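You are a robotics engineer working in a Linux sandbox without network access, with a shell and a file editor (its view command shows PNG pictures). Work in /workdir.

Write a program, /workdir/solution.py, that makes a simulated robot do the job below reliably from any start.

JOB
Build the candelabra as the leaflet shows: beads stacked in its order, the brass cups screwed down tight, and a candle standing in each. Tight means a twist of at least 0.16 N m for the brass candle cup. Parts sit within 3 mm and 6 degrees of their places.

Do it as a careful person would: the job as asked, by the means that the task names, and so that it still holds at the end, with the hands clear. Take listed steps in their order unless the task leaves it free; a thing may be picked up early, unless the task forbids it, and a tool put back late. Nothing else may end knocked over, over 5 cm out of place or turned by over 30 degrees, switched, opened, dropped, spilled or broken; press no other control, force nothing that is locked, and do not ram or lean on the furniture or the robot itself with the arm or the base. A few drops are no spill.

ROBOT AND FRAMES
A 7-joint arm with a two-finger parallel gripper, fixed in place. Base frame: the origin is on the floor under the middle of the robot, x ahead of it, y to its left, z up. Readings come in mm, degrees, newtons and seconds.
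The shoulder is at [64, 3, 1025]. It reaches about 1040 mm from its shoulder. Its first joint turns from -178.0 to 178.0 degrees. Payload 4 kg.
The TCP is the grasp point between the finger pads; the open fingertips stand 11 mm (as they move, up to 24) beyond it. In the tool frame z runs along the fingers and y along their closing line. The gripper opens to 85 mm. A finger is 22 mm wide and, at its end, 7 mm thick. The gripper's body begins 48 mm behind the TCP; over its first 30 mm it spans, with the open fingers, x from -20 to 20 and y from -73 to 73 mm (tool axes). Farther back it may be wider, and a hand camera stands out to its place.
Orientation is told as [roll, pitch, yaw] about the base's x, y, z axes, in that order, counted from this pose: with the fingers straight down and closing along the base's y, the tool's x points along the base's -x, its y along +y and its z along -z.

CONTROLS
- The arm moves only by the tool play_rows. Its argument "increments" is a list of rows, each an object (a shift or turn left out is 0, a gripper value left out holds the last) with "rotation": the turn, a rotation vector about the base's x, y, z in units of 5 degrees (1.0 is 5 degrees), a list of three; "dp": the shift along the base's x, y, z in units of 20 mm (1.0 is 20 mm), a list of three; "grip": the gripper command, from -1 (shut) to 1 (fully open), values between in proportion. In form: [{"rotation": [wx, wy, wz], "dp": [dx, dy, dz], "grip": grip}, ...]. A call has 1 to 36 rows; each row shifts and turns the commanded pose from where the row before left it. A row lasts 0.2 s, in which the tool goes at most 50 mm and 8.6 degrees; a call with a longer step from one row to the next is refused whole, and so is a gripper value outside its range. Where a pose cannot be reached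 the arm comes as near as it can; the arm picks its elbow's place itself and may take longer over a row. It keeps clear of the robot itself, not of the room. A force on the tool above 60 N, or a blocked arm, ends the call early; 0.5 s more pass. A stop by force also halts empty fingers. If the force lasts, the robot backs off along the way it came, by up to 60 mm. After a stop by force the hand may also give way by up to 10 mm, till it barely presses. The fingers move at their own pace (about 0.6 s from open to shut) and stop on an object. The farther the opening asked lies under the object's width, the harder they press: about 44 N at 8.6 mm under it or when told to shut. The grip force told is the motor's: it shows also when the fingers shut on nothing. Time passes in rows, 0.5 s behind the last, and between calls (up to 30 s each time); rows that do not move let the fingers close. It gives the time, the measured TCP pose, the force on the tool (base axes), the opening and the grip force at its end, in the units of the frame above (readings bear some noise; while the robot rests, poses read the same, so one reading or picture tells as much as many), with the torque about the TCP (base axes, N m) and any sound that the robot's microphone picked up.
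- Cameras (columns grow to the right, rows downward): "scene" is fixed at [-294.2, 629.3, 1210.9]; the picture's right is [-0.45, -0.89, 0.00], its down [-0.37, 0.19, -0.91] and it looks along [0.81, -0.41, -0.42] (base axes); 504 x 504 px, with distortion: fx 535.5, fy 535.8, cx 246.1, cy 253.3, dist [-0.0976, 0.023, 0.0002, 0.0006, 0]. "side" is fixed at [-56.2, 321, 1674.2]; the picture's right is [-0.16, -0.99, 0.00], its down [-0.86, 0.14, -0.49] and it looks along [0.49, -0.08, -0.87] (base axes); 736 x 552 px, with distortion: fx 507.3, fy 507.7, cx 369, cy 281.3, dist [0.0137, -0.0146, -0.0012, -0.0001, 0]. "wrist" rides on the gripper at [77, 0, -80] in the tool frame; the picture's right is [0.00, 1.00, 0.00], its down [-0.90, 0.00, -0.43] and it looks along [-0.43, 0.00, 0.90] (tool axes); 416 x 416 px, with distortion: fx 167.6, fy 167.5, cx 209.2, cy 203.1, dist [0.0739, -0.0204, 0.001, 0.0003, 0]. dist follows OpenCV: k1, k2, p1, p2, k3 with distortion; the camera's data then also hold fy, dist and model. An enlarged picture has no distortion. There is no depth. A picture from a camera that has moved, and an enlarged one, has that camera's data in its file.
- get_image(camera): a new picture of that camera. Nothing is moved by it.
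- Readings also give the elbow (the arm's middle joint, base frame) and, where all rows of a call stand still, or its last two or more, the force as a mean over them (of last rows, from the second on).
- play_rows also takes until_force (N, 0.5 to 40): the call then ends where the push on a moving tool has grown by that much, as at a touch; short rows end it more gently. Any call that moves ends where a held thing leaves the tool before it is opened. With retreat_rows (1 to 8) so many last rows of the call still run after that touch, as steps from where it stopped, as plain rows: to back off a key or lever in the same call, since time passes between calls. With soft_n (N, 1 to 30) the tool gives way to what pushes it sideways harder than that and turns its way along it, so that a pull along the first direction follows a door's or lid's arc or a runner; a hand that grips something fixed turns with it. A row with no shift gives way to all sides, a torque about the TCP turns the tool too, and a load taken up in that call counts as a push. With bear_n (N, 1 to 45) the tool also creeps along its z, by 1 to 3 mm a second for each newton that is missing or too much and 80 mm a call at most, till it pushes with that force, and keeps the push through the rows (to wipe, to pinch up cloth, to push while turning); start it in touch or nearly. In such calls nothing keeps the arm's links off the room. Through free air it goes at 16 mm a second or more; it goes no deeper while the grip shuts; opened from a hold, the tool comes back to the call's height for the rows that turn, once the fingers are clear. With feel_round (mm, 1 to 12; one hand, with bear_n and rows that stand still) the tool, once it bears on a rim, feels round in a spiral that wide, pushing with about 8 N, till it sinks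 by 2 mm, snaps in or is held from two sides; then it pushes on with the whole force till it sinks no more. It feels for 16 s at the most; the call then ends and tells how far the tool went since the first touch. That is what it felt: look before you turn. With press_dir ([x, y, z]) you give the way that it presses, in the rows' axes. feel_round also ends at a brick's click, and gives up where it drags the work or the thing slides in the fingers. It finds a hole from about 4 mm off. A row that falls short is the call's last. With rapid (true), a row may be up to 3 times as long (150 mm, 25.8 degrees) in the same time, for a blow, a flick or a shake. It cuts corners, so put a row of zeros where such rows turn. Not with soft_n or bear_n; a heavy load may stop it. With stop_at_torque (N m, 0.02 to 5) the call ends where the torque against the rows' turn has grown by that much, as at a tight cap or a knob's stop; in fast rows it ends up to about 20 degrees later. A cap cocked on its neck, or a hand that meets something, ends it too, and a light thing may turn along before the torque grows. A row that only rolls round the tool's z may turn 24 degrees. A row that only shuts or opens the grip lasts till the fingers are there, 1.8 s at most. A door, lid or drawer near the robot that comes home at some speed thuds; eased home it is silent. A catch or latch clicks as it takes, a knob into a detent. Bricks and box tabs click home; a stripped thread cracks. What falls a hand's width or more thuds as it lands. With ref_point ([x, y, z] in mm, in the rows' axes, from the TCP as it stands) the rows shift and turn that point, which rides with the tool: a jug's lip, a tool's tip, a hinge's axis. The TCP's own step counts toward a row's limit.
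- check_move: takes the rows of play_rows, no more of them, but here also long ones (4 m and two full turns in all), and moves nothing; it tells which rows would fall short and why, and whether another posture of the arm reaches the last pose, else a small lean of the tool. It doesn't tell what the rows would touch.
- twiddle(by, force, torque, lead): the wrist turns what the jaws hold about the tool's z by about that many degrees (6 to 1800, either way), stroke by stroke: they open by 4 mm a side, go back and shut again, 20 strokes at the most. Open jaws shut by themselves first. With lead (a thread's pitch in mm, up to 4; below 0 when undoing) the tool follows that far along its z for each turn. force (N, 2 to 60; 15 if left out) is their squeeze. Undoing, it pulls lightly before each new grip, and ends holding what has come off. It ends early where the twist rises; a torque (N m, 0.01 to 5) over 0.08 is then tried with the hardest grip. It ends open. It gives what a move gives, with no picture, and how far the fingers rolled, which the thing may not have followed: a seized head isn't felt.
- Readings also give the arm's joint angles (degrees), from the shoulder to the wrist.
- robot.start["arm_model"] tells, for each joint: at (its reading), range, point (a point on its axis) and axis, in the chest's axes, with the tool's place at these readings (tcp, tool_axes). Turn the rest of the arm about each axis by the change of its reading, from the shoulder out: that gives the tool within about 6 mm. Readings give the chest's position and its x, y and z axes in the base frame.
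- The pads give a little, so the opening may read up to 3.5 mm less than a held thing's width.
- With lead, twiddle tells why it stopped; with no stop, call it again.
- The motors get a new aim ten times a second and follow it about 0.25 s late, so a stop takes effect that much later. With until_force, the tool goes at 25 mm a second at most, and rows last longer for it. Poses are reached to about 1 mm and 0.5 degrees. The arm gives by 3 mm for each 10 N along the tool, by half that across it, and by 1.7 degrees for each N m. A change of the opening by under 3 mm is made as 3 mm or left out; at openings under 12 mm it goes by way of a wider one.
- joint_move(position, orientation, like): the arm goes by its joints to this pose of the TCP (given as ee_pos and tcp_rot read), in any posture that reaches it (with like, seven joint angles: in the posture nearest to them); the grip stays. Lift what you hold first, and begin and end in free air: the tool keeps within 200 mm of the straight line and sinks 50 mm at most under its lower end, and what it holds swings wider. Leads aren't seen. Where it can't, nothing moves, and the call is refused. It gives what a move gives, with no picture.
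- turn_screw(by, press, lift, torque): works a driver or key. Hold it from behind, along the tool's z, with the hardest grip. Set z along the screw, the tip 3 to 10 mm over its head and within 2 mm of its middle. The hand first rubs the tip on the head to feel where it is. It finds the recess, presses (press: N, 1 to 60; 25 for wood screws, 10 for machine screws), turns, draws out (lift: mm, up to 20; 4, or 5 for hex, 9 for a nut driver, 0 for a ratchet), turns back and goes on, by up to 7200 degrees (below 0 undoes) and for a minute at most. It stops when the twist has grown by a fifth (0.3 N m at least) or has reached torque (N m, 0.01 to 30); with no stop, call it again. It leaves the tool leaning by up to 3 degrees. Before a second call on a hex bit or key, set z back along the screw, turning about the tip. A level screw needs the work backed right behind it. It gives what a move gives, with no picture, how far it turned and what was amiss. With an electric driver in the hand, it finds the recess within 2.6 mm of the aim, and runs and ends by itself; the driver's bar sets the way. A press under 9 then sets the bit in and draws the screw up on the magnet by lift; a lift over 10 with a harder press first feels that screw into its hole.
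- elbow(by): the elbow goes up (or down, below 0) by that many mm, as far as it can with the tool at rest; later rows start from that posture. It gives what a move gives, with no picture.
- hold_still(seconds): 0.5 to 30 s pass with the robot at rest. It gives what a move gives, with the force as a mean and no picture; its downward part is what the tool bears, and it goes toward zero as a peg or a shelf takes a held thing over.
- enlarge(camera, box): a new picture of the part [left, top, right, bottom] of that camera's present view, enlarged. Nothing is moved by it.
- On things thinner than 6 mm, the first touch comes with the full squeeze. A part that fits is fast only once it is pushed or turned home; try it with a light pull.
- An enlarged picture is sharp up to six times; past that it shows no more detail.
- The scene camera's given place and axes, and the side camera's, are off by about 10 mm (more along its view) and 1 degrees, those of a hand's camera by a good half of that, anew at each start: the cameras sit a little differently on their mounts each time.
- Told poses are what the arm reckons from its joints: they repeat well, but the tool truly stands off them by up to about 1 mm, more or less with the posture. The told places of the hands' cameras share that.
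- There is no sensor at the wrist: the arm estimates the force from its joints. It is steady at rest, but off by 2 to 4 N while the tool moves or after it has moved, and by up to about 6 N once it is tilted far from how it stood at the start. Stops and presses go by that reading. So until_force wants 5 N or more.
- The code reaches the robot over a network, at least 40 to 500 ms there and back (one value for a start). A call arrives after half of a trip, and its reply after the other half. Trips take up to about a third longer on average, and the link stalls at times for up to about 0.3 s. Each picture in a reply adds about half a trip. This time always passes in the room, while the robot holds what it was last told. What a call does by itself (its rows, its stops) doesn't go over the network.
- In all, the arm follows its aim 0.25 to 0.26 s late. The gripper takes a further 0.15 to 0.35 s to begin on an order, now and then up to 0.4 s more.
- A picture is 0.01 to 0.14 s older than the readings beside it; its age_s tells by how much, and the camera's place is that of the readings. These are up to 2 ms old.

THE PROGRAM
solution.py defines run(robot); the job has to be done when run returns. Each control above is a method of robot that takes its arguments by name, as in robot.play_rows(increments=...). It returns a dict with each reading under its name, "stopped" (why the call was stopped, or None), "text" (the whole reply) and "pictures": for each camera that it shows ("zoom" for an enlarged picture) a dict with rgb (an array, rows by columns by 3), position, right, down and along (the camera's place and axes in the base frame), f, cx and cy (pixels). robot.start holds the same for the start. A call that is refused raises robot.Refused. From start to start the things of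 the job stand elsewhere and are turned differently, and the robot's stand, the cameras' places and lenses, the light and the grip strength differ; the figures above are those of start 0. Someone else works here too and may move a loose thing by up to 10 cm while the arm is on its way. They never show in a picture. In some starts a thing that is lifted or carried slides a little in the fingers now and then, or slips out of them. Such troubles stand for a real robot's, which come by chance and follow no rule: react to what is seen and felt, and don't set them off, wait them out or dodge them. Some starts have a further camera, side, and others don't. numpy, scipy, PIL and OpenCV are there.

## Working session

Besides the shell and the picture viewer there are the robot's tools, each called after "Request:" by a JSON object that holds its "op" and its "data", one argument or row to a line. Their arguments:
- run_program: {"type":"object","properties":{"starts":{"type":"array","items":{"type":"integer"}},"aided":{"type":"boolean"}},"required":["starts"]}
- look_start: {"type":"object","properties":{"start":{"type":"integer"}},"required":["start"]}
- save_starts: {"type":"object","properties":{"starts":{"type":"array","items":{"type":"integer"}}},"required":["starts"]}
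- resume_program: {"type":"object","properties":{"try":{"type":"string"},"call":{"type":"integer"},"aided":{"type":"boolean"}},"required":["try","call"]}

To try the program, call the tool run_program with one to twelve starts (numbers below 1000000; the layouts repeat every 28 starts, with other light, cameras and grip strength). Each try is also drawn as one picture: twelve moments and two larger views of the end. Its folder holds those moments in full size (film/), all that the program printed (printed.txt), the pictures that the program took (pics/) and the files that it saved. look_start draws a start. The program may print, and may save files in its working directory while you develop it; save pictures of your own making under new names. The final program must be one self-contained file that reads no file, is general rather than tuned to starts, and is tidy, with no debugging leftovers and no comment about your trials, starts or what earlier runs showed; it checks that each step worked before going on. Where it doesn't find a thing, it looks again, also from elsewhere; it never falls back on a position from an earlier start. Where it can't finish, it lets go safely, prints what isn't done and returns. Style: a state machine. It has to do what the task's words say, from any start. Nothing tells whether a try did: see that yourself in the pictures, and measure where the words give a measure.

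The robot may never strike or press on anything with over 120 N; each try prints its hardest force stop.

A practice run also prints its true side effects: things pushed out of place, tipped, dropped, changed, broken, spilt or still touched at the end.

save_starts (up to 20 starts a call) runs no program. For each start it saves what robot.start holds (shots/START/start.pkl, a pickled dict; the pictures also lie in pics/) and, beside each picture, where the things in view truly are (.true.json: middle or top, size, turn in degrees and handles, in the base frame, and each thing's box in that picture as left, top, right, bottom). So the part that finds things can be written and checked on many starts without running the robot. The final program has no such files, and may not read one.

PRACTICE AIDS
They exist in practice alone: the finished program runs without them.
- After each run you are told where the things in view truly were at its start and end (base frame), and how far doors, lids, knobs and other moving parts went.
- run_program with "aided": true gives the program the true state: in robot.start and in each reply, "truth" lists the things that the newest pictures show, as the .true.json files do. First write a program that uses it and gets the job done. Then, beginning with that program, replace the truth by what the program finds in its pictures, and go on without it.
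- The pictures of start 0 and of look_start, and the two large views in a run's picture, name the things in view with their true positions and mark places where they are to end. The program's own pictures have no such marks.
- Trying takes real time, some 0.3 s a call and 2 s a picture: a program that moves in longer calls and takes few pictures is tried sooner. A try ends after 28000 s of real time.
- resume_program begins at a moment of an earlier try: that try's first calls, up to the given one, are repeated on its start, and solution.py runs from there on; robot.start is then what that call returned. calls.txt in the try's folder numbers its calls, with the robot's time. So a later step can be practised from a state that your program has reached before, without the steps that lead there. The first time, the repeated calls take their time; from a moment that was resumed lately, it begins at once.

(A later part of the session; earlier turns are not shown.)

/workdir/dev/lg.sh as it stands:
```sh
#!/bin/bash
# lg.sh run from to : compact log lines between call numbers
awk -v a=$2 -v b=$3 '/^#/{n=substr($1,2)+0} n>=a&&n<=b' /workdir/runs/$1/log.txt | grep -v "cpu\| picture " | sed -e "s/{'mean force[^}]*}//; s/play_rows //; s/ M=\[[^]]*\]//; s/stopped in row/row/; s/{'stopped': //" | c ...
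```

Request:
{"op": "run_program", "data": {
  "starts": [56,57,59,61,62,66,70,71,74,75,79,80]
}}

```text
start 56: the program ran to its end; ended at 1245 s after 594 calls; force stops 0; side effects: none; picture: runs/033_start56/film.png
truly, at the start (base frame, mm): candelabra base middle [589.0, 308.0, 827.0], turned -44.0 degrees; teal cone bead middle [831.0, -5.0, 761.0], turned 44.0 degrees; yellow ball bead middle [711.0, 127.0, 763.0], turned -119.0 degrees; red disc bead middle [331.0, 238.0, 757.0], turned 126.0 degrees; purple hexagon bead middle [466.0, 203.0, 759.0], turned 43.0 degrees; pink ball bead middle [448.0, 107.0, 763.0], turned 27.0 degrees; green cube bead middle [623.0, -89.0, 758.0], turned -35.0 degrees; orange disc bead middle [483.0, 517.0, 757.0], turned 65.0 degrees; blue ball bead middle [548.0, 248.0, 763.0], turned -45.0 degrees; red cone bead middle [757.0, 21.0, 761.0], turned -162.0 degrees; yellow cube bead middle [423.0, 553.0, 762.0], turned 94.0 degrees; blue disc bead middle [732.0, 289.0, 757.0], turned 176.0 degrees; white hexagon bead middle [193.0, 497.0, 755.0], turned 150.0 degrees; candle middle [516.0, 156.0, 805.0], turned -44.0 degrees; candle middle [555.0, 117.0, 805.0], turned -44.0 degrees; candle middle [594.0, 79.0, 805.0], turned -44.0 degrees
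truly, at the end (base frame, mm): candelabra base middle [589.0, 309.0, 827.0], turned -45.0 degrees; teal cone bead middle [517.0, 379.0, 793.0], turned 90.0 degrees; yellow ball bead middle [518.0, 379.0, 819.0], turned -86.0 degrees; red disc bead middle [518.0, 379.0, 841.0], turned -166.0 degrees; purple hexagon bead middle [589.0, 309.0, 791.0], turned 78.0 degrees; pink ball bead middle [589.0, 308.0, 815.0], turned 79.0 degrees; green cube bead middle [588.0, 309.0, 842.0], turned 135.0 degrees; orange disc bead middle [589.0, 309.0, 863.0], turned -15.0 degrees; blue ball bead middle [589.0, 309.0, 885.0], turned -26.0 degrees; red cone bead middle [660.0, 239.0, 793.0], turned -119.0 degrees; yellow cube bead middle [659.0, 238.0, 818.0], turned 45.0 degrees; blue disc bead middle [660.0, 239.0, 839.0], turned -157.0 degrees; white hexagon bead middle [660.0, 239.0, 857.0], turned 75.0 degrees; candle middle [517.0, 379.0, 915.0], turned 1.0 degrees; candle middle [659.0, 239.0, 933.0], turned -46.0 degrees; candle middle [589.0, 308.0, 965.0], turned -28.0 degrees
done: teal cone on the short rod
[68] pick, purple hexagon on the tall rod: it has been moved
[72] look, purple hexagon on the tall rod: it has been moved
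done: purple hexagon on the tall rod
done: red cone on the medium rod
[131] thread, yellow ball on the short rod: it stopped 3.1 mm into its way in
done: yellow ball on the short rod
done: pink ball on the tall rod
done: yellow cube on the medium rod
done: red disc on the short rod
done: green cube on the tall rod
done: blue disc on the medium rod
done: orange disc on the tall rod
done: white hexagon on the medium rod
done: blue ball on the tall rod
done: cup on the short rod
done: cup on the medium rod
done: cup on the tall rod
[526] pick, candle on the short rod: the hand met something on the way in
done: candle on the short rod
done: candle on the medium rod
done: candle on the tall rod
The candelabra is built.
t 1244.5 calls 594 cpu 126

start 57: the program ran to its end; ended at 1195 s after 590 calls; force stops 0; side effects: none; picture: runs/033_start57/film.png
truly, at the start (base frame, mm): candelabra base middle [652.0, 314.0, 827.0], turned -43.0 degrees; teal cone bead middle [735.0, 374.0, 760.0], turned 110.0 degrees; yellow ball bead middle [907.0, -78.0, 754.0], turned 178.0 degrees; red disc bead middle [465.0, 289.0, 757.0], turned 171.0 degrees; purple hexagon bead middle [714.0, -42.0, 759.0], turned 88.0 degrees; pink ball bead middle [386.0, 339.0, 763.0], turned -100.0 degrees; green cube bead middle [795.0, 134.0, 762.0], turned 151.0 degrees; orange disc bead middle [308.0, 390.0, 757.0], turned -4.0 degrees; blue ball bead middle [538.0, 492.0, 763.0], turned 75.0 degrees; red cone bead middle [958.0, 81.0, 761.0], turned -56.0 degrees; yellow cube bead middle [550.0, 95.0, 762.0], turned 122.0 degrees; blue disc bead middle [764.0, 21.0, 757.0], turned -109.0 degrees; white hexagon bead middle [437.0, 566.0, 759.0], turned -87.0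 degrees; candle middle [583.0, 159.0, 805.0], turned -43.0 degrees; candle middle [624.0, 122.0, 805.0], turned -43.0 degrees; candle middle [664.0, 85.0, 805.0], turned -43.0 degrees
truly, at the end (base frame, mm): candelabra base middle [650.0, 314.0, 827.0], turned -43.0 degrees; teal cone bead middle [578.0, 383.0, 793.0], turned 42.0 degrees; yellow ball bead middle [578.0, 383.0, 819.0], turned -169.0 degrees; red disc bead middle [578.0, 383.0, 841.0], turned 131.0 degrees; purple hexagon bead middle [651.0, 314.0, 791.0], turned 137.0 degrees; pink ball bead middle [651.0, 314.0, 815.0], turned -123.0 degrees; green cube bead middle [650.0, 314.0, 842.0], turned -134.0 degrees; orange disc bead middle [650.0, 314.0, 863.0], turned 17.0 degrees; blue ball bead middle [650.0, 314.0, 885.0], turned 102.0 degrees; red cone bead middle [723.0, 246.0, 793.0], turned 5.0 degrees; yellow cube bead middle [723.0, 246.0, 818.0], turned 136.0 degrees; blue disc bead middle [723.0, 245.0, 839.0], turned -156.0 degrees; white hexagon bead middle [723.0, 245.0, 857.0], turned -104.0 degrees; candle middle [577.0, 382.0, 915.0], turned -15.0 degrees; candle middle [723.0, 245.0, 933.0], turned -45.0 degrees; candle middle [650.0, 314.0, 965.0], turned -27.0 degrees
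done: teal cone on the short rod
[71] carry, purple hexagon on the tall rod: stopped in row 4: the held thing left the tool; the commanded pose is now the measured one
done: purple hexagon on the tall rod
done: red cone on the medium rod
done: yellow ball on the short rod
done: pink ball on the tall rod
done: yellow cube on the medium rod
done: red disc on the short rod
done: green cube on the tall rod
done: blue disc on the medium rod
done: orange disc on the tall rod
done: white hexagon on the medium rod
done: blue ball on the tall rod
[304] pick, cup on the short rod: it has been moved
done: cup on the short rod
done: cup on the medium rod
done: cup on the tall rod
done: candle on the short rod
done: candle on the medium rod
done: candle on the tall rod
The candelabra is built.
t 1194.9 calls 590 cpu 109

start 59: the program ran to its end; ended at 1151 s after 581 calls; force stops 0; side effects: none; picture: runs/033_start59/film.png
truly, at the start (base frame, mm): candelabra base middle [641.0, 230.0, 827.0], turned 168.0 degrees; teal cone bead middle [809.0, -108.0, 760.0], turned 95.0 degrees; yellow ball bead middle [572.0, 5.0, 763.0], turned 140.0 degrees; red disc bead middle [262.0, 491.0, 756.0], turned 127.0 degrees; purple hexagon bead middle [761.0, -30.0, 759.0], turned -71.0 degrees; pink ball bead middle [285.0, 158.0, 754.0], turned -63.0 degrees; green cube bead middle [672.0, -126.0, 762.0], turned 151.0 degrees; orange disc bead middle [258.0, 216.0, 748.0], turned 51.0 degrees; blue ball bead middle [185.0, 395.0, 763.0], turned -143.0 degrees; red cone bead middle [878.0, 71.0, 761.0], turned -70.0 degrees; yellow cube bead middle [442.0, 159.0, 762.0], turned -44.0 degrees; blue disc bead middle [739.0, -182.0, 755.0], turned 20.0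 degrees; white hexagon bead middle [404.0, 485.0, 759.0], turned 30.0 degrees; candle middle [535.0, 112.0, 805.0], turned -44.0 degrees; candle middle [575.0, 74.0, 805.0], turned -44.0 degrees; candle middle [614.0, 36.0, 805.0], turned -44.0 degrees
truly, at the end (base frame, mm): candelabra base middle [642.0, 232.0, 827.0], turned 168.0 degrees; teal cone bead middle [739.0, 211.0, 793.0], turned 131.0 degrees; yellow ball bead middle [739.0, 211.0, 819.0], turned 93.0 degrees; red disc bead middle [740.0, 211.0, 841.0], turned 11.0 degrees; purple hexagon bead middle [642.0, 232.0, 791.0], turned -71.0 degrees; pink ball bead middle [641.0, 232.0, 815.0], turned -174.0 degrees; green cube bead middle [642.0, 232.0, 842.0], turned 168.0 degrees; orange disc bead middle [642.0, 232.0, 863.0], turned -6.0 degrees; blue ball bead middle [642.0, 232.0, 885.0], turned 170.0 degrees; red cone bead middle [544.0, 253.0, 793.0], turned -53.0 degrees; yellow cube bead middle [544.0, 253.0, 818.0], turned -102.0 degrees; blue disc bead middle [544.0, 253.0, 839.0], turned 65.0 degrees; white hexagon bead middle [544.0, 253.0, 857.0], turned -11.0 degrees; candle middle [544.0, 254.0, 933.0], turned -28.0 degrees; candle middle [739.0, 210.0, 915.0], turned -27.0 degrees; candle middle [642.0, 232.0, 965.0], turned -28.0 degrees
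done: teal cone on the short rod
done: purple hexagon on the tall rod
done: red cone on the medium rod
done: yellow ball on the short rod
done: pink ball on the tall rod
done: yellow cube on the medium rod
done: red disc on the short rod
done: green cube on the tall rod
done: blue disc on the medium rod
done: orange disc on the tall rod
[259] carry, white hexagon on the medium rod: stopped in row 6: the held thing left the tool; the commanded pose is now the measured one
done: white hexagon on the medium rod
done: blue ball on the tall rod
done: cup on the short rod
done: cup on the medium rod
done: cup on the tall rod
[514] look, candle on the short rod: it has been moved
done: candle on the short rod
[538] look, candle on the medium rod: it has been moved
done: candle on the medium rod
done: candle on the tall rod
The candelabra is built.
t 1150.4 calls 581 cpu 92

start 61: the program ran to its end; ended at 1690 s after 735 calls; force stops 0; side effects: none; picture: runs/033_start61/film.png
truly, at the start (base frame, mm): candelabra base middle [639.0, 403.0, 827.0], turned 121.0 degrees; teal cone bead middle [642.0, -34.0, 757.0], turned 113.0 degrees; yellow ball bead middle [806.0, -82.0, 763.0], turned -114.0 degrees; red disc bead middle [385.0, 225.0, 753.0], turned 27.0 degrees; purple hexagon bead middle [617.0, 221.0, 759.0], turned -160.0 degrees; pink ball bead middle [484.0, 169.0, 763.0], turned -145.0 degrees; green cube bead middle [894.0, -29.0, 757.0], turned -105.0 degrees; orange disc bead middle [337.0, 476.0, 757.0], turned -78.0 degrees; blue ball bead middle [238.0, 424.0, 763.0], turned -167.0 degrees; red cone bead middle [1020.0, 43.0, 752.0], turned 149.0 degrees; yellow cube bead middle [533.0, 233.0, 762.0], turned -80.0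 degrees; blue disc bead middle [827.0, 162.0, 757.0], turned -116.0 degrees; white hexagon bead middle [482.0, 554.0, 759.0], turned -91.0 degrees; candle middle [578.0, 170.0, 805.0], turned -45.0 degrees; candle middle [617.0, 131.0, 805.0], turned -45.0 degrees; candle middle [656.0, 92.0, 805.0], turned -45.0 degrees
truly, at the end (base frame, mm): candelabra base middle [638.0, 403.0, 827.0], turned 121.0 degrees; teal cone bead middle [689.0, 317.0, 793.0], turned -78.0 degrees; yellow ball bead middle [689.0, 317.0, 819.0], turned -85.0 degrees; red disc bead middle [689.0, 317.0, 841.0], turned 148.0 degrees; purple hexagon bead middle [638.0, 403.0, 791.0], turned 1.0 degrees; pink ball bead middle [638.0, 402.0, 815.0], turned -129.0 degrees; green cube bead middle [638.0, 403.0, 842.0], turned -149.0 degrees; orange disc bead middle [637.0, 403.0, 863.0], turned -67.0 degrees; blue ball bead middle [637.0, 403.0, 885.0], turned 150.0 degrees; red cone bead middle [586.0, 488.0, 793.0], turned 105.0 degrees; yellow cube bead middle [587.0, 489.0, 818.0], turned -59.0 degrees; blue disc bead middle [586.0, 488.0, 839.0], turned -113.0 degrees; white hexagon bead middle [586.0, 488.0, 857.0], turned -179.0 degrees; candle middle [689.0, 316.0, 915.0], turned -31.0 degrees; candle middle [586.0, 489.0, 933.0], turned -19.0 degrees; candle middle [637.0, 402.0, 965.0], turned -31.0 degrees
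done: teal cone on the short rod
done: purple hexagon on the tall rod
done: red cone on the medium rod
done: yellow ball on the short rod
[134] pick, pink ball on the tall rod: stopped in row 3: the held thing left the tool; the commanded pose is now the measured one
done: pink ball on the tall rod
done: yellow cube on the medium rod
done: red disc on the short rod
done: green cube on the tall rod
done: blue disc on the medium rod
[290] carry, orange disc on the tall rod: stopped in row 9: the held thing left the tool; the commanded pose is now the measured one
done: orange disc on the tall rod
done: white hexagon on the medium rod
done: blue ball on the tall rod
[368] pick, cup on the short rod: stopped in row 3: the held thing left the tool; the commanded pose is now the measured one
done: cup on the short rod
done: cup on the medium rod
done: cup on the tall rod
[667] pick, candle on the short rod: the hand met something on the way in
done: candle on the short rod
done: candle on the medium rod
done: candle on the tall rod
The candelabra is built.
t 1689.8 calls 735 cpu 120

start 62: the program ran to its end; ended at 1201 s after 646 calls; force stops 0; side effects: none; picture: runs/033_start62/film.png
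truly, at the start (base frame, mm): candelabra base middle [629.0, 234.0, 827.0], turned -44.0 degrees; teal cone bead middle [786.0, -97.0, 761.0], turned 41.0 degrees; yellow ball bead middle [817.0, -38.0, 763.0], turned -134.0 degrees; red disc bead middle [340.0, 199.0, 757.0], turned 146.0 degrees; purple hexagon bead middle [897.0, 77.0, 759.0], turned -163.0 degrees; pink ball bead middle [401.0, 379.0, 763.0], turned 76.0 degrees; green cube bead middle [741.0, -30.0, 762.0], turned -145.0 degrees; orange disc bead middle [252.0, 432.0, 754.0], turned -77.0 degrees; blue ball bead middle [554.0, 193.0, 763.0], turned 128.0 degrees; red cone bead middle [612.0, -116.0, 757.0], turned -155.0 degrees; yellow cube bead middle [453.0, 96.0, 762.0], turned 125.0 degrees; blue disc bead middle [539.0, -17.0, 757.0], turned 178.0 degrees; white hexagon bead middle [394.0, 499.0, 759.0], turned -53.0 degrees; candle middle [556.0, 81.0, 805.0], turned -44.0 degrees; candle middle [596.0, 42.0, 805.0], turned -44.0 degrees; candle middle [635.0, 4.0, 805.0], turned -44.0 degrees
truly, at the end (base frame, mm): candelabra base middle [631.0, 234.0, 827.0], turned -45.0 degrees; teal cone bead middle [560.0, 304.0, 793.0], turned 74.0 degrees; yellow ball bead middle [559.0, 305.0, 819.0], turned -106.0 degrees; red disc bead middle [559.0, 305.0, 841.0], turned -166.0 degrees; purple hexagon bead middle [631.0, 235.0, 791.0], turned -105.0 degrees; pink ball bead middle [630.0, 234.0, 815.0], turned 38.0 degrees; green cube bead middle [631.0, 235.0, 842.0], turned -135.0 degrees; orange disc bead middle [631.0, 234.0, 863.0], turned 149.0 degrees; blue ball bead middle [631.0, 234.0, 885.0], turned -98.0 degrees; red cone bead middle [702.0, 164.0, 793.0], turned 178.0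 degrees; yellow cube bead middle [702.0, 164.0, 818.0], turned 135.0 degrees; blue disc bead middle [702.0, 164.0, 839.0], turned -88.0 degrees; white hexagon bead middle [702.0, 164.0, 857.0], turned -105.0 degrees; candle middle [559.0, 304.0, 915.0], turned -13.0 degrees; candle middle [701.0, 163.0, 933.0], turned -30.0 degrees; candle middle [630.0, 234.0, 965.0], turned -30.0 degrees
done: teal cone on the short rod
done: purple hexagon on the tall rod
done: red cone on the medium rod
done: yellow ball on the short rod
done: pink ball on the tall rod
done: yellow cube on the medium rod
done: red disc on the short rod
done: green cube on the tall rod
done: blue disc on the medium rod
done: orange disc on the tall rod
done: white hexagon on the medium rod
done: blue ball on the tall rod
done: cup on the short rod
done: cup on the medium rod
done: cup on the tall rod
done: candle on the short rod
done: candle on the medium rod
done: candle on the tall rod
The candelabra is built.
t 1200.6 calls 646 cpu 102

start 66: the program ran to its end; ended at 1286 s after 643 calls; force stops 0; side effects: none; picture: runs/033_start66/film.png
truly, at the start (base frame, mm): candelabra base middle [601.0, 315.0, 827.0], turned -59.0 degrees; teal cone bead middle [497.0, 234.0, 761.0], turned -14.0 degrees; yellow ball bead middle [773.0, 155.0, 763.0], turned -29.0 degrees; red disc bead middle [337.0, 434.0, 757.0], turned -118.0 degrees; purple hexagon bead middle [715.0, 18.0, 759.0], turned 3.0 degrees; pink ball bead middle [132.0, 342.0, 754.0], turned 53.0 degrees; green cube bead middle [573.0, -80.0, 762.0], turned 170.0 degrees; orange disc bead middle [267.0, 651.0, 757.0], turned -43.0 degrees; blue ball bead middle [298.0, 271.0, 763.0], turned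 -141.0 degrees; red cone bead middle [590.0, 85.0, 761.0], turned -75.0 degrees; yellow cube bead middle [212.0, 541.0, 762.0], turned -6.0 degrees; blue disc bead middle [440.0, 85.0, 757.0], turned 52.0 degrees; white hexagon bead middle [149.0, 531.0, 759.0], turned -135.0 degrees; candle middle [437.0, 207.0, 805.0], turned -49.0 degrees; candle middle [473.0, 165.0, 805.0], turned -49.0 degrees; candle middle [509.0, 124.0, 805.0], turned -49.0 degrees
truly, at the end (base frame, mm): candelabra base middle [600.0, 314.0, 827.0], turned -59.0 degrees; teal cone bead middle [548.0, 399.0, 793.0], turned -35.0 degrees; yellow ball bead middle [548.0, 399.0, 819.0], turned 18.0 degrees; red disc bead middle [548.0, 399.0, 841.0], turned -178.0 degrees; purple hexagon bead middle [599.0, 314.0, 791.0], turned 58.0 degrees; pink ball bead middle [599.0, 313.0, 815.0], turned 1.0 degrees; green cube bead middle [599.0, 313.0, 842.0], turned -150.0 degrees; orange disc bead middle [599.0, 313.0, 863.0], turned -41.0 degrees; blue ball bead middle [599.0, 313.0, 885.0], turned -173.0 degrees; red cone bead middle [651.0, 228.0, 793.0], turned -75.0 degrees; yellow cube bead middle [651.0, 228.0, 818.0], turned 30.0 degrees; blue disc bead middle [651.0, 228.0, 839.0], turned 98.0 degrees; white hexagon bead middle [651.0, 228.0, 857.0], turned -180.0 degrees; candle middle [548.0, 399.0, 915.0], turned 1.0 degrees; candle middle [651.0, 227.0, 933.0], turned -25.0 degrees; candle middle [599.0, 313.0, 965.0], turned -29.0 degrees
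done: teal cone on the short rod
done: purple hexagon on the tall rod
done: red cone on the medium rod
done: yellow ball on the short rod
done: pink ball on the tall rod
done: yellow cube on the medium rod
done: red disc on the short rod
done: green cube on the tall rod
done: blue disc on the medium rod
done: orange disc on the tall rod
done: white hexagon on the medium rod
done: blue ball on the tall rod
[295] pick, cup on the short rod: it has been moved
[299] look, cup on the short rod: it isn't where it was
done: cup on the short rod
done: cup on the medium rod
done: cup on the tall rod
done: candle on the short rod
done: candle on the medium rod
done: candle on the tall rod
The candelabra is built.
t 1285.6 calls 643 cpu 105

start 70: the program ran to its end; ended at 1218 s after 597 calls; force stops 0; side effects: none; picture: runs/033_start70/film.png
truly, at the start (base frame, mm): candelabra base middle [617.0, 357.0, 827.0], turned -45.0 degrees; teal cone bead middle [531.0, 306.0, 761.0], turned 125.0 degrees; yellow ball bead middle [813.0, 55.0, 763.0], turned 5.0 degrees; red disc bead middle [455.0, 214.0, 757.0], turned -63.0 degrees; purple hexagon bead middle [751.0, -98.0, 755.0], turned 129.0 degrees; pink ball bead middle [342.0, 428.0, 763.0], turned -75.0 degrees; green cube bead middle [752.0, 102.0, 762.0], turned 138.0 degrees; orange disc bead middle [486.0, 367.0, 757.0], turned -80.0 degrees; blue ball bead middle [442.0, 605.0, 763.0], turned 51.0 degrees; red cone bead middle [624.0, 39.0, 761.0], turned -150.0 degrees; yellow cube bead middle [267.0, 386.0, 762.0], turned 145.0 degrees; blue disc bead middle [754.0, 344.0, 757.0], turned -148.0 degrees; white hexagon bead middle [225.0, 545.0, 756.0], turned 70.0 degrees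; candle middle [543.0, 205.0, 805.0], turned -45.0 degrees; candle middle [582.0, 166.0, 805.0], turned -45.0 degrees; candle middle [621.0, 127.0, 805.0], turned -45.0 degrees
truly, at the end (base frame, mm): candelabra base middle [617.0, 357.0, 827.0], turned -45.0 degrees; teal cone bead middle [547.0, 428.0, 793.0], turned 120.0 degrees; yellow ball bead middle [546.0, 428.0, 819.0], turned 38.0 degrees; red disc bead middle [547.0, 428.0, 841.0], turned -80.0 degrees; purple hexagon bead middle [617.0, 357.0, 791.0], turned -167.0 degrees; pink ball bead middle [617.0, 357.0, 815.0], turned -129.0 degrees; green cube bead middle [617.0, 357.0, 842.0], turned -135.0 degrees; orange disc bead middle [617.0, 357.0, 863.0], turned -62.0 degrees; blue ball bead middle [617.0, 357.0, 885.0], turned 16.0 degrees; red cone bead middle [687.0, 287.0, 793.0], turned -108.0 degrees; yellow cube bead middle [687.0, 286.0, 818.0], turned 135.0 degrees; blue disc bead middle [687.0, 286.0, 839.0], turned -140.0 degrees; white hexagon bead middle [687.0, 286.0, 857.0], turned -45.0 degrees; candle middle [546.0, 428.0, 915.0], turned 1.0 degrees; candle middle [688.0, 286.0, 933.0], turned -32.0 degrees; candle middle [617.0, 357.0, 965.0], turned -30.0 degrees
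done: teal cone on the short rod
done: purple hexagon on the tall rod
done: red cone on the medium rod
done: yellow ball on the short rod
done: pink ball on the tall rod
done: yellow cube on the medium rod
done: red disc on the short rod
done: green cube on the tall rod
[223] thread, blue disc on the medium rod: it stopped 3.2 mm into its way in
done: blue disc on the medium rod
done: orange disc on the tall rod
done: white hexagon on the medium rod
done: blue ball on the tall rod
done: cup on the short rod
done: cup on the medium rod
done: cup on the tall rod
done: candle on the short rod
done: candle on the medium rod
done: candle on the tall rod
The candelabra is built.
t 1217.8 calls 597 cpu 102

start 71: the program ran to its end; ended at 1116 s after 583 calls; force stops 0; side effects: none; picture: runs/033_start71/film.png
truly, at the start (base frame, mm): candelabra base middle [653.0, 322.0, 827.0], turned -45.0 degrees; teal cone bead middle [981.0, 62.0, 757.0], turned 138.0 degrees; yellow ball bead middle [899.0, 13.0, 763.0], turned 26.0 degrees; red disc bead middle [412.0, 409.0, 757.0], turned 3.0 degrees; purple hexagon bead middle [491.0, 173.0, 759.0], turned 164.0 degrees; pink ball bead middle [383.0, 308.0, 763.0], turned -104.0 degrees; green cube bead middle [793.0, 313.0, 762.0], turned 23.0 degrees; orange disc bead middle [485.0, 366.0, 757.0], turned -167.0 degrees; blue ball bead middle [324.0, 282.0, 756.0], turned 112.0 degrees; red cone bead middle [530.0, 75.0, 757.0], turned 171.0 degrees; yellow cube bead middle [598.0, 257.0, 762.0], turned 51.0 degrees; blue disc bead middle [810.0, 148.0, 757.0], turned 64.0 degrees; white hexagon bead middle [189.0, 420.0, 755.0], turned -44.0 degrees; candle middle [578.0, 170.0, 805.0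], turned -45.0 degrees; candle middle [617.0, 131.0, 805.0], turned -45.0 degrees; candle middle [656.0, 92.0, 805.0], turned -45.0 degrees
truly, at the end (base frame, mm): candelabra base middle [652.0, 321.0, 827.0], turned -45.0 degrees; teal cone bead middle [582.0, 393.0, 793.0], turned 90.0 degrees; yellow ball bead middle [581.0, 392.0, 819.0], turned 30.0 degrees; red disc bead middle [582.0, 392.0, 841.0], turned 24.0 degrees; purple hexagon bead middle [652.0, 322.0, 791.0], turned 137.0 degrees; pink ball bead middle [653.0, 322.0, 815.0], turned -140.0 degrees; green cube bead middle [652.0, 322.0, 842.0], turned 45.0 degrees; orange disc bead middle [652.0, 321.0, 863.0], turned 172.0 degrees; blue ball bead middle [652.0, 321.0, 885.0], turned -14.0 degrees; red cone bead middle [723.0, 250.0, 793.0], turned -41.0 degrees; yellow cube bead middle [723.0, 250.0, 818.0], turned 135.0 degrees; blue disc bead middle [723.0, 251.0, 839.0], turned 63.0 degrees; white hexagon bead middle [723.0, 251.0, 857.0], turned 14.0 degrees; candle middle [582.0, 392.0, 915.0], turned -31.0 degrees; candle middle [723.0, 250.0, 933.0], turned -44.0 degrees; candle middle [652.0, 321.0, 965.0], turned -19.0 degrees
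done: teal cone on the short rod
done: purple hexagon on the tall rod
done: red cone on the medium rod
done: yellow ball on the short rod
done: pink ball on the tall rod
done: yellow cube on the medium rod
done: red disc on the short rod
done: green cube on the tall rod
done: blue disc on the medium rod
done: orange disc on the tall rod
done: white hexagon on the medium rod
done: blue ball on the tall rod
done: cup on the short rod
done: cup on the medium rod
done: cup on the tall rod
done: candle on the short rod
done: candle on the medium rod
done: candle on the tall rod
The candelabra is built.
t 1116.0 calls 583 cpu 100

start 74: the program ran to its end; ended at 1444 s after 639 calls; force stops 0; side effects: none; picture: runs/033_start74/film.png
truly, at the start (base frame, mm): candelabra base middle [585.0, 383.0, 827.0], turned -44.0 degrees; teal cone bead middle [491.0, 87.0, 761.0], turned 141.0 degrees; yellow ball bead middle [553.0, 242.0, 763.0], turned 166.0 degrees; red disc bead middle [384.0, 163.0, 755.0], turned -165.0 degrees; purple hexagon bead middle [692.0, 119.0, 759.0], turned 156.0 degrees; pink ball bead middle [332.0, 450.0, 763.0], turned -7.0 degrees; green cube bead middle [892.0, 40.0, 757.0], turned 124.0 degrees; orange disc bead middle [381.0, 298.0, 757.0], turned -24.0 degrees; blue ball bead middle [290.0, 583.0, 763.0], turned 138.0 degrees; red cone bead middle [839.0, 108.0, 761.0], turned 148.0 degrees; yellow cube bead middle [463.0, 306.0, 762.0], turned -11.0 degrees; blue disc bead middle [754.0, 26.0, 757.0], turned -131.0 degrees; white hexagon bead middle [141.0, 443.0, 759.0], turned -101.0 degrees; candle middle [508.0, 170.0, 805.0], turned -45.0 degrees; candle middle [547.0, 131.0, 805.0], turned -45.0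 degrees; candle middle [585.0, 92.0, 805.0], turned -45.0 degrees
truly, at the end (base frame, mm): candelabra base middle [585.0, 382.0, 827.0], turned -44.0 degrees; teal cone bead middle [513.0, 452.0, 793.0], turned -155.0 degrees; yellow ball bead middle [513.0, 452.0, 819.0], turned -170.0 degrees; red disc bead middle [513.0, 452.0, 841.0], turned -60.0 degrees; purple hexagon bead middle [584.0, 383.0, 791.0], turned -164.0 degrees; pink ball bead middle [585.0, 383.0, 815.0], turned -51.0 degrees; green cube bead middle [584.0, 383.0, 842.0], turned 46.0 degrees; orange disc bead middle [584.0, 382.0, 863.0], turned -46.0 degrees; blue ball bead middle [585.0, 382.0, 885.0], turned 102.0 degrees; red cone bead middle [656.0, 313.0, 793.0], turned 175.0 degrees; yellow cube bead middle [656.0, 313.0, 818.0], turned -45.0 degrees; blue disc bead middle [656.0, 313.0, 839.0], turned -94.0 degrees; white hexagon bead middle [656.0, 313.0, 857.0], turned -164.0 degrees; candle middle [513.0, 452.0, 915.0], turned -1.0 degrees; candle middle [656.0, 313.0, 933.0], turned -18.0 degrees; candle middle [585.0, 382.0, 965.0], turned -32.0 degrees
done: teal cone on the short rod
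done: purple hexagon on the tall rod
done: red cone on the medium rod
done: yellow ball on the short rod
done: pink ball on the tall rod
done: yellow cube on the medium rod
done: red disc on the short rod
[204] thread, green cube on the tall rod: it stopped 0.7 mm into its way in
done: green cube on the tall rod
done: blue disc on the medium rod
done: orange disc on the tall rod
done: white hexagon on the medium rod
[311] pick, blue ball on the tall rod: stopped in row 3: the held thing left the tool; the commanded pose is now the measured one
done: blue ball on the tall rod
done: cup on the short rod
done: cup on the medium rod
done: cup on the tall rod
done: candle on the short rod
done: candle on the medium rod
done: candle on the tall rod
The candelabra is built.
t 1443.4 calls 639 cpu 108

start 75: the program ran to its end; ended at 2045 s after 972 calls; force stops 0; side effects: none; picture: runs/033_start75/film.png
truly, at the start (base frame, mm): candelabra base middle [539.0, 589.0, 825.0], turned 129.0 degrees; teal cone bead middle [757.0, 303.0, 761.0], turned 20.0 degrees; yellow ball bead middle [786.0, 194.0, 763.0], turned 22.0 degrees; red disc bead middle [196.0, 449.0, 757.0], turned -7.0 degrees; purple hexagon bead middle [694.0, 194.0, 759.0], turned 6.0 degrees; pink ball bead middle [344.0, 505.0, 763.0], turned 8.0 degrees; green cube bead middle [660.0, 286.0, 762.0], turned -57.0 degrees; orange disc bead middle [247.0, 643.0, 757.0], turned -62.0 degrees; blue ball bead middle [308.0, 407.0, 763.0], turned 5.0 degrees; red cone bead middle [707.0, 78.0, 761.0], turned 96.0 degrees; yellow cube bead middle [113.0, 480.0, 755.0], turned 140.0 degrees; blue disc bead middle [457.0, 438.0, 757.0], turned -137.0 degrees; white hexagon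 bead middle [269.0, 346.0, 756.0], turned -59.0 degrees; candle middle [472.0, 276.0, 805.0], turned -45.0 degrees; candle middle [511.0, 237.0, 805.0], turned -45.0 degrees; candle middle [550.0, 198.0, 805.0], turned -45.0 degrees
truly, at the end (base frame, mm): candelabra base middle [540.0, 591.0, 824.0], turned 130.0 degrees; teal cone bead middle [600.0, 511.0, 792.0], turned 80.0 degrees; yellow ball bead middle [604.0, 514.0, 817.0], turned 51.0 degrees; red disc bead middle [607.0, 517.0, 839.0], turned -104.0 degrees; purple hexagon bead middle [535.0, 586.0, 789.0], turned 71.0 degrees; pink ball bead middle [539.0, 589.0, 812.0], turned 36.0 degrees; green cube bead middle [542.0, 593.0, 838.0], turned 39.0 degrees; orange disc bead middle [545.0, 596.0, 859.0], turned -71.0 degrees; blue ball bead middle [548.0, 599.0, 881.0], turned -68.0 degrees; red cone bead middle [471.0, 663.0, 789.0], turned -174.0 degrees; yellow cube bead middle [475.0, 666.0, 814.0], turned 40.0 degrees; blue disc bead middle [477.0, 669.0, 834.0], turned -68.0 degrees; white hexagon bead middle [480.0, 671.0, 852.0], turned 133.0 degrees; candle middle [618.0, 528.0, 911.0], turned 43.0 degrees; candle middle [492.0, 683.0, 927.0], turned -150.0 degrees; candle middle [559.0, 609.0, 959.0], turned 56.0 degrees
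done: teal cone on the short rod
done: purple hexagon on the tall rod
done: red cone on the medium rod
done: yellow ball on the short rod
done: pink ball on the tall rod
done: yellow cube on the medium rod
done: red disc on the short rod
done: green cube on the tall rod
[222] pick, blue disc on the medium rod: it has been moved
[226] look, blue disc on the medium rod: it has been moved
done: blue disc on the medium rod
done: orange disc on the tall rod
done: white hexagon on the medium rod
[306] thread, blue ball on the tall rod: it stopped 4.6 mm into its way in
done: blue ball on the tall rod
done: cup on the short rod
done: cup on the medium rod
done: cup on the tall rod
done: candle on the short rod
done: candle on the medium rod
[920] check, candle on the tall rod: it isn't at its place
done: candle on the tall rod
The candelabra is built.
t 2044.5 calls 972 cpu 165

start 79: the program ran to its end; ended at 1360 s after 582 calls; force stops 0; side effects: none; picture: runs/033_start79/film.png
truly, at the start (base frame, mm): candelabra base middle [501.0, 366.0, 827.0], turned 141.0 degrees; teal cone bead middle [431.0, 257.0, 761.0], turned 61.0 degrees; yellow ball bead middle [735.0, 90.0, 763.0], turned 130.0 degrees; red disc bead middle [196.0, 635.0, 755.0], turned 24.0 degrees; purple hexagon bead middle [775.0, 139.0, 759.0], turned -22.0 degrees; pink ball bead middle [304.0, 599.0, 763.0], turned 9.0 degrees; green cube bead middle [707.0, 230.0, 762.0], turned -83.0 degrees; orange disc bead middle [100.0, 487.0, 757.0], turned 141.0 degrees; blue ball bead middle [134.0, 546.0, 763.0], turned 166.0 degrees; red cone bead middle [518.0, 218.0, 761.0], turned 59.0 degrees; yellow cube bead middle [323.0, 132.0, 755.0], turned -43.0 degrees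; blue disc bead middle [553.0, -42.0, 757.0], turned -77.0 degrees; white hexagon bead middle [333.0, 366.0, 759.0], turned -169.0 degrees; candle middle [418.0, 195.0, 805.0], turned -43.0 degrees; candle middle [458.0, 157.0, 805.0], turned -43.0 degrees; candle middle [499.0, 120.0, 805.0], turned -43.0 degrees
truly, at the end (base frame, mm): candelabra base middle [501.0, 365.0, 827.0], turned 141.0 degrees; teal cone bead middle [579.0, 302.0, 793.0], turned 69.0 degrees; yellow ball bead middle [579.0, 303.0, 819.0], turned 166.0 degrees; red disc bead middle [579.0, 302.0, 841.0], turned -69.0 degrees; purple hexagon bead middle [501.0, 365.0, 791.0], turned 21.0 degrees; pink ball bead middle [501.0, 365.0, 815.0], turned -10.0 degrees; green cube bead middle [501.0, 365.0, 842.0], turned -39.0 degrees; orange disc bead middle [501.0, 365.0, 863.0], turned 76.0 degrees; blue ball bead middle [501.0, 365.0, 885.0], turned 128.0 degrees; red cone bead middle [424.0, 429.0, 793.0], turned 120.0 degrees; yellow cube bead middle [424.0, 428.0, 818.0], turned 51.0 degrees; blue disc bead middle [423.0, 428.0, 839.0], turned 21.0 degrees; white hexagon bead middle [424.0, 428.0, 857.0], turned -99.0 degrees; candle middle [579.0, 303.0, 915.0], turned -8.0 degrees; candle middle [423.0, 428.0, 933.0], turned 6.0 degrees; candle middle [501.0, 365.0, 965.0], turned -24.0 degrees
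[54] pick, teal cone on the short rod: stopped in row 3: the held thing left the tool; the commanded pose is now the measured one
done: teal cone on the short rod
done: purple hexagon on the tall rod
done: red cone on the medium rod
done: yellow ball on the short rod
done: pink ball on the tall rod
done: yellow cube on the medium rod
done: red disc on the short rod
done: green cube on the tall rod
done: blue disc on the medium rod
done: orange disc on the tall rod
done: white hexagon on the medium rod
done: blue ball on the tall rod
done: cup on the short rod
done: cup on the medium rod
done: cup on the tall rod
done: candle on the short rod
done: candle on the medium rod
done: candle on the tall rod
The candelabra is built.
t 1360.2 calls 582 cpu 110

start 80: the program ran to its end; ended at 1363 s after 597 calls; force stops 0; side effects: none; picture: runs/033_start80/film.png
truly, at the start (base frame, mm): candelabra base middle [606.0, 249.0, 827.0], turned -43.0 degrees; teal cone bead middle [795.0, -89.0, 761.0], turned -74.0 degrees; yellow ball bead middle [872.0, -36.0, 763.0], turned -150.0 degrees; red disc bead middle [265.0, 204.0, 752.0], turned -8.0 degrees; purple hexagon bead middle [817.0, 34.0, 759.0], turned 135.0 degrees; pink ball bead middle [427.0, 347.0, 763.0], turned 84.0 degrees; green cube bead middle [855.0, 113.0, 762.0], turned -63.0 degrees; orange disc bead middle [331.0, 530.0, 757.0], turned -115.0 degrees; blue ball bead middle [601.0, 378.0, 763.0], turned 162.0 degrees; red cone bead middle [678.0, -142.0, 761.0], turned 148.0 degrees; yellow cube bead middle [214.0, 410.0, 762.0], turned 14.0 degrees; blue disc bead middle [691.0, 36.0, 757.0], turned 37.0 degrees; white hexagon bead middle [197.0, 288.0, 758.0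], turned 130.0 degrees; candle middle [538.0, 94.0, 805.0], turned -43.0 degrees; candle middle [578.0, 57.0, 805.0], turned -43.0 degrees; candle middle [618.0, 19.0, 805.0], turned -43.0 degrees
truly, at the end (base frame, mm): candelabra base middle [606.0, 249.0, 827.0], turned -43.0 degrees; teal cone bead middle [533.0, 318.0, 793.0], turned -24.0 degrees; yellow ball bead middle [533.0, 318.0, 819.0], turned -115.0 degrees; red disc bead middle [533.0, 318.0, 841.0], turned 13.0 degrees; purple hexagon bead middle [605.0, 249.0, 791.0], turned -164.0 degrees; pink ball bead middle [606.0, 250.0, 815.0], turned 54.0 degrees; green cube bead middle [606.0, 250.0, 842.0], turned -44.0 degrees; orange disc bead middle [606.0, 250.0, 863.0], turned -114.0 degrees; blue ball bead middle [606.0, 250.0, 885.0], turned 145.0 degrees; red cone bead middle [679.0, 181.0, 793.0], turned -165.0 degrees; yellow cube bead middle [679.0, 181.0, 818.0], turned -43.0 degrees; blue disc bead middle [679.0, 181.0, 839.0], turned 42.0 degrees; white hexagon bead middle [679.0, 181.0, 857.0], turned -43.0 degrees; candle middle [532.0, 317.0, 915.0], turned -11.0 degrees; candle middle [679.0, 181.0, 933.0], turned -42.0 degrees; candle middle [605.0, 249.0, 965.0], turned -14.0 degrees
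[58] thread, teal cone on the short rod: it stopped 2.0 mm into its way in
done: teal cone on the short rod
done: purple hexagon on the tall rod
done: red cone on the medium rod
done: yellow ball on the short rod
[136] pick, pink ball on the tall rod: it has been moved
[141] look, pink ball on the tall rod: it has been moved
done: pink ball on the tall rod
done: yellow cube on the medium rod
done: red disc on the short rod
done: green cube on the tall rod
done: blue disc on the medium rod
done: orange disc on the tall rod
done: white hexagon on the medium rod
done: blue ball on the tall rod
done: cup on the short rod
done: cup on the medium rod
done: cup on the tall rod
done: candle on the short rod
done: candle on the medium rod
done: candle on the tall rod
The candelabra is built.
t 1363.1 calls 597 cpu 101
```

```bash
cd /workdir; dev/lg.sh 033_start56 519 536 210; echo; dev/lg.sh 033_start61 660 676 210
```

```text
#519 4 t=1122.0 p=[510.8, 163.7, 989.6] r=[0.2, -0.1, -71.7] F=[-1.6, -0.5, -0.6] w=85.2 g=0.0 q=[27, 26, 10, 84, -5, 70, 93]  
#521 5 t=1124.0 p=[548.6, 57.4, 958.6] r=[-0.3, 37.7, -72.0] F=[-0.9, 0.3, 0.3] w=85.2 g=0.0 q=[-11, 42, 3, 74, -33, 88, 130]  
  . stock candle 0.93 42.25 [594.56  77.92 805.64] [-0.01 -0.    1.  ]
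  . stock candle 0.89 40.27 [554.97 116.81 805.29] [-0.   -0.01  1.  ]
  . stock candle 0.86 30.04 [515.66 155.26 805.54] [ 0.   -0.01  1.  ]
--- pick candle on the short rod (call 522, t 1124.0)
  . grasp 0.01 0.0 [ 0.    0.   38.24] 20.3
#523 19 t=1130.1 p=[516.4, 150.2, 932.0] r=[-0.5, -0.4, 179.1] F=[-1.5, -1.6, 0.2] w=38.4 g=0.1 q=[42, 33, 39, 90, -22, 65, 1]  
  . confirm 0.89 [515.71 155.04 805.98] [ 0.05 -0.22  0.44 -0.64 -0.15 -0.  ]
#525 1 t=1131.2 p=[515.7, 152.1, 931.8] r=[0.1, -0.1, 179.2] F=[-0.2, -1.1, -0.8] w=38.4 g=0.0 q=[43, 33, 39, 91, -22, 65, 0]  
#526 22 t=1136.3 p=[515.9, 152.2, 845.9] r=[0.1, -0.2, 179.2] F=[-1.1, -0.8, -1.0] w=38.4 g=0.0 q=[40, 39, 34, 97, -27, 53, 4]  {'until_force': 9.0}
!!! the hand met something on the way in
--- recover candle on the short rod (call 526, t 1136.3)
#527 1 t=1137.1 p=[516.1, 152.4, 846.4] r=[0.1, -0.1, 179.2] F=[-1.1, -0.8, -0.9] w=38.4 g=0.0 q=[40, 39, 34, 97, -27, 53, 4]  
#528 4 t=1138.6 p=[516.1, 152.6, 932.1] r=[0.0, 0.0, 179.3] F=[-1.5, -1.6, -0.5] w=38.4 g=0.1 q=[43, 32, 39, 90, -22, 65, 0]  
--- look candle on the short rod (call 528, t 1138.6)
#529 elbow 0 t=1140.8 p=[516.2, 152.3, 931.7] r=[0.1, 0.0, 179.2] F=[-0.8, -1.1, 0.2] w=38.4 g=0.2 q=[20, 29, 3, 90, -2, 61, -18] {'out of reach, approached as fa': 'row 1'} {'by': 250}
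#530 3 t=1142.7 p=[534.4, 161.8, 1013.8] r=[-0.1, -0.1, -161.4] F=[-1.8, -1.3, -0.6] w=85.2 g=0.1 q=[18, 28, -1, 76, 0, 77, 0]  
#532 5 t=1144.9 p=[476.0, 44.4, 978.2] r=[-28.9, 25.8, -168.1] F=[-1.4, -0.3, -1.2] w=85.2 g=0.1 q=[-46, 20, -32, 114, -37, 48, 60]  
  . stock candle 0.94 38.4 [554.32 115.49 804.99] [0.01 0.03 1.  ]
  . stock candle 0.91 37.42 [515.11 154.91 804.93] [0.   0.01 1.  ]
  . stock candle 0.99 36.96 [594.7   78.96 804.31] [-0.01 -0.02  1.  ]
--- pick candle on the short rod (call 533, t 1144.9)
  . grasp 0.01 0.0 [ 0.    0.   38.24] 20.3
#534 8 t=1148.8 p=[515.5, 155.5, 928.8] r=[0.5, -0.3, 180.0] F=[-0.4, -1.3, -1.6] w=38.4 g=0.1 q=[19, 30, 0, 89, 0, 62, -19]  
  . confirm 0.87 [515.12 154.96 805.08] [0.01 0.05 0.15 0.11 0.01 0.  ]
#536 1 t=1149.9 p=[515.4, 155.6, 928.8] r=[0.4, -0.3, -179.9] F=[-0.4, -1.3, -1.0] w=38.4 g=0.0 q=[19, 30, 0, 89, 0, 62, -19]  

#660 6 t=1536.5 p=[574.0, 182.2, 985.0] r=[0.1, -0.1, -71.9] F=[0.4, -4.1, -0.6] w=85.2 g=0.0 q=[22, 35, 5, 69, -3, 76, 91]  
#662 5 t=1539.3 p=[610.5, 74.0, 953.7] r=[0.0, 38.1, -71.5] F=[-0.4, -0.9, -0.1] w=85.2 g=0.1 q=[-12, 50, -5, 58, -29, 91, 121]  
  . stock candle 0.96 51.88 [655.18  93.17 805.43] [ 0. -0.  1.]
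  . stock candle 0.95 46.36 [616.44 131.67 805.49] [-0.    0.01  1.  ]
  . stock candle 0.96 42.11 [577.09 171.42 805.43] [ 0.01 -0.01  1.  ]
--- pick candle on the short rod (call 663, t 1539.3)
  . grasp 0.02 10.0 [ 0.   -2.3  38.04] 20.3
#664 17 t=1546.0 p=[561.1, 165.4, 927.4] r=[-0.8, 9.8, -164.2] F=[-1.4, -0.5, 1.3] w=37.7 g=0.1 q=[36, 30, 27, 92, -19, 52, 14]  
  . confirm 0.93 [577.34 170.84 805.44] [ 0.25 -0.58  0.01 -0.7  -0.24  0.  ]
#666 1 t=1547.9 p=[560.4, 166.7, 927.6] r=[-0.1, 10.0, -164.0] F=[-1.0, -0.6, -0.2] w=37.7 g=0.0 q=[37, 30, 28, 93, -18, 51, 13]  
#667 22 t=1554.1 p=[576.5, 170.9, 845.6] r=[-0.1, 10.0, -164.1] F=[-0.9, -2.4, 0.5] w=37.7 g=0.0 q=[34, 39, 25, 95, -24, 41, 17]  {'until_force': 9.0}
!!! the hand met something on the way in
--- recover candle on the short rod (call 667, t 1554.1)
#668 1 t=1555.3 p=[576.5, 170.7, 845.4] r=[-0.1, 10.0, -164.1] F=[-1.0, -2.5, 0.6] w=37.7 g=0.1 q=[34, 39, 25, 95, -24, 41, 17]  
#669 4 t=1557.1 p=[561.4, 166.1, 928.4] r=[-0.1, 10.0, -164.0] F=[-1.6, 0.0, 1.0] w=37.7 g=0.0 q=[37, 30, 28, 92, -18, 51, 13]  
--- look candle on the short rod (call 669, t 1557.1)
#670 3 t=1559.3 p=[597.1, 178.1, 1014.0] r=[0.1, 0.2, -161.8] F=[1.2, -1.2, 0.8] w=85.2 g=0.2 q=[31, 38, 27, 61, -16, 84, 10]  
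#672 5 t=1562.3 p=[479.3, 236.7, 978.7] r=[28.9, 25.8, -154.9] F=[-0.1, 1.1, 2.1] w=85.2 g=0.1 q=[93, 31, 59, 107, 13, 41, -31]  
  . stock candle 0.9 45.16 [576.75 170.77 805.38] [ 0.01 -0.    1.  ]
  . stock candle 0.91 44.64 [615.94 131.69 804.81] [-0. -0.  1.]
  . stock candle 0.89 44.03 [655.04  92.68 804.84] [-0. -0.  1.]
--- pick candle on the short rod (call 673, t 1562.3)
  . grasp 0.02 10.0 [ 0.   -2.3  38.04] 20.3
#674 elbow 0 t=1566.7 p=[479.2, 236.5, 978.4] r=[29.0, 25.7, -154.8] F=[-0.7, -0.3, 1.3] w=85.2 g=0.0 q=[75, 24, 32, 106, 34, 47, -51] {'out of reach, approached as fa': 'row 1'} {'by': 250}
#675 5 t=1569.2 p=[561.0, 165.3, 928.1] r=[-0.5, 9.9, -163.5] F=[-1.2, 1.5, 1.5] w=38.4 g=0.0 q=[19, 29, 2, 92, -2, 50, 0]  
  . confirm 0.88 [576.78 170.76 805.49] [ 0.03 -0.01  0.11 -0.11  0.09 -0.  ]
```

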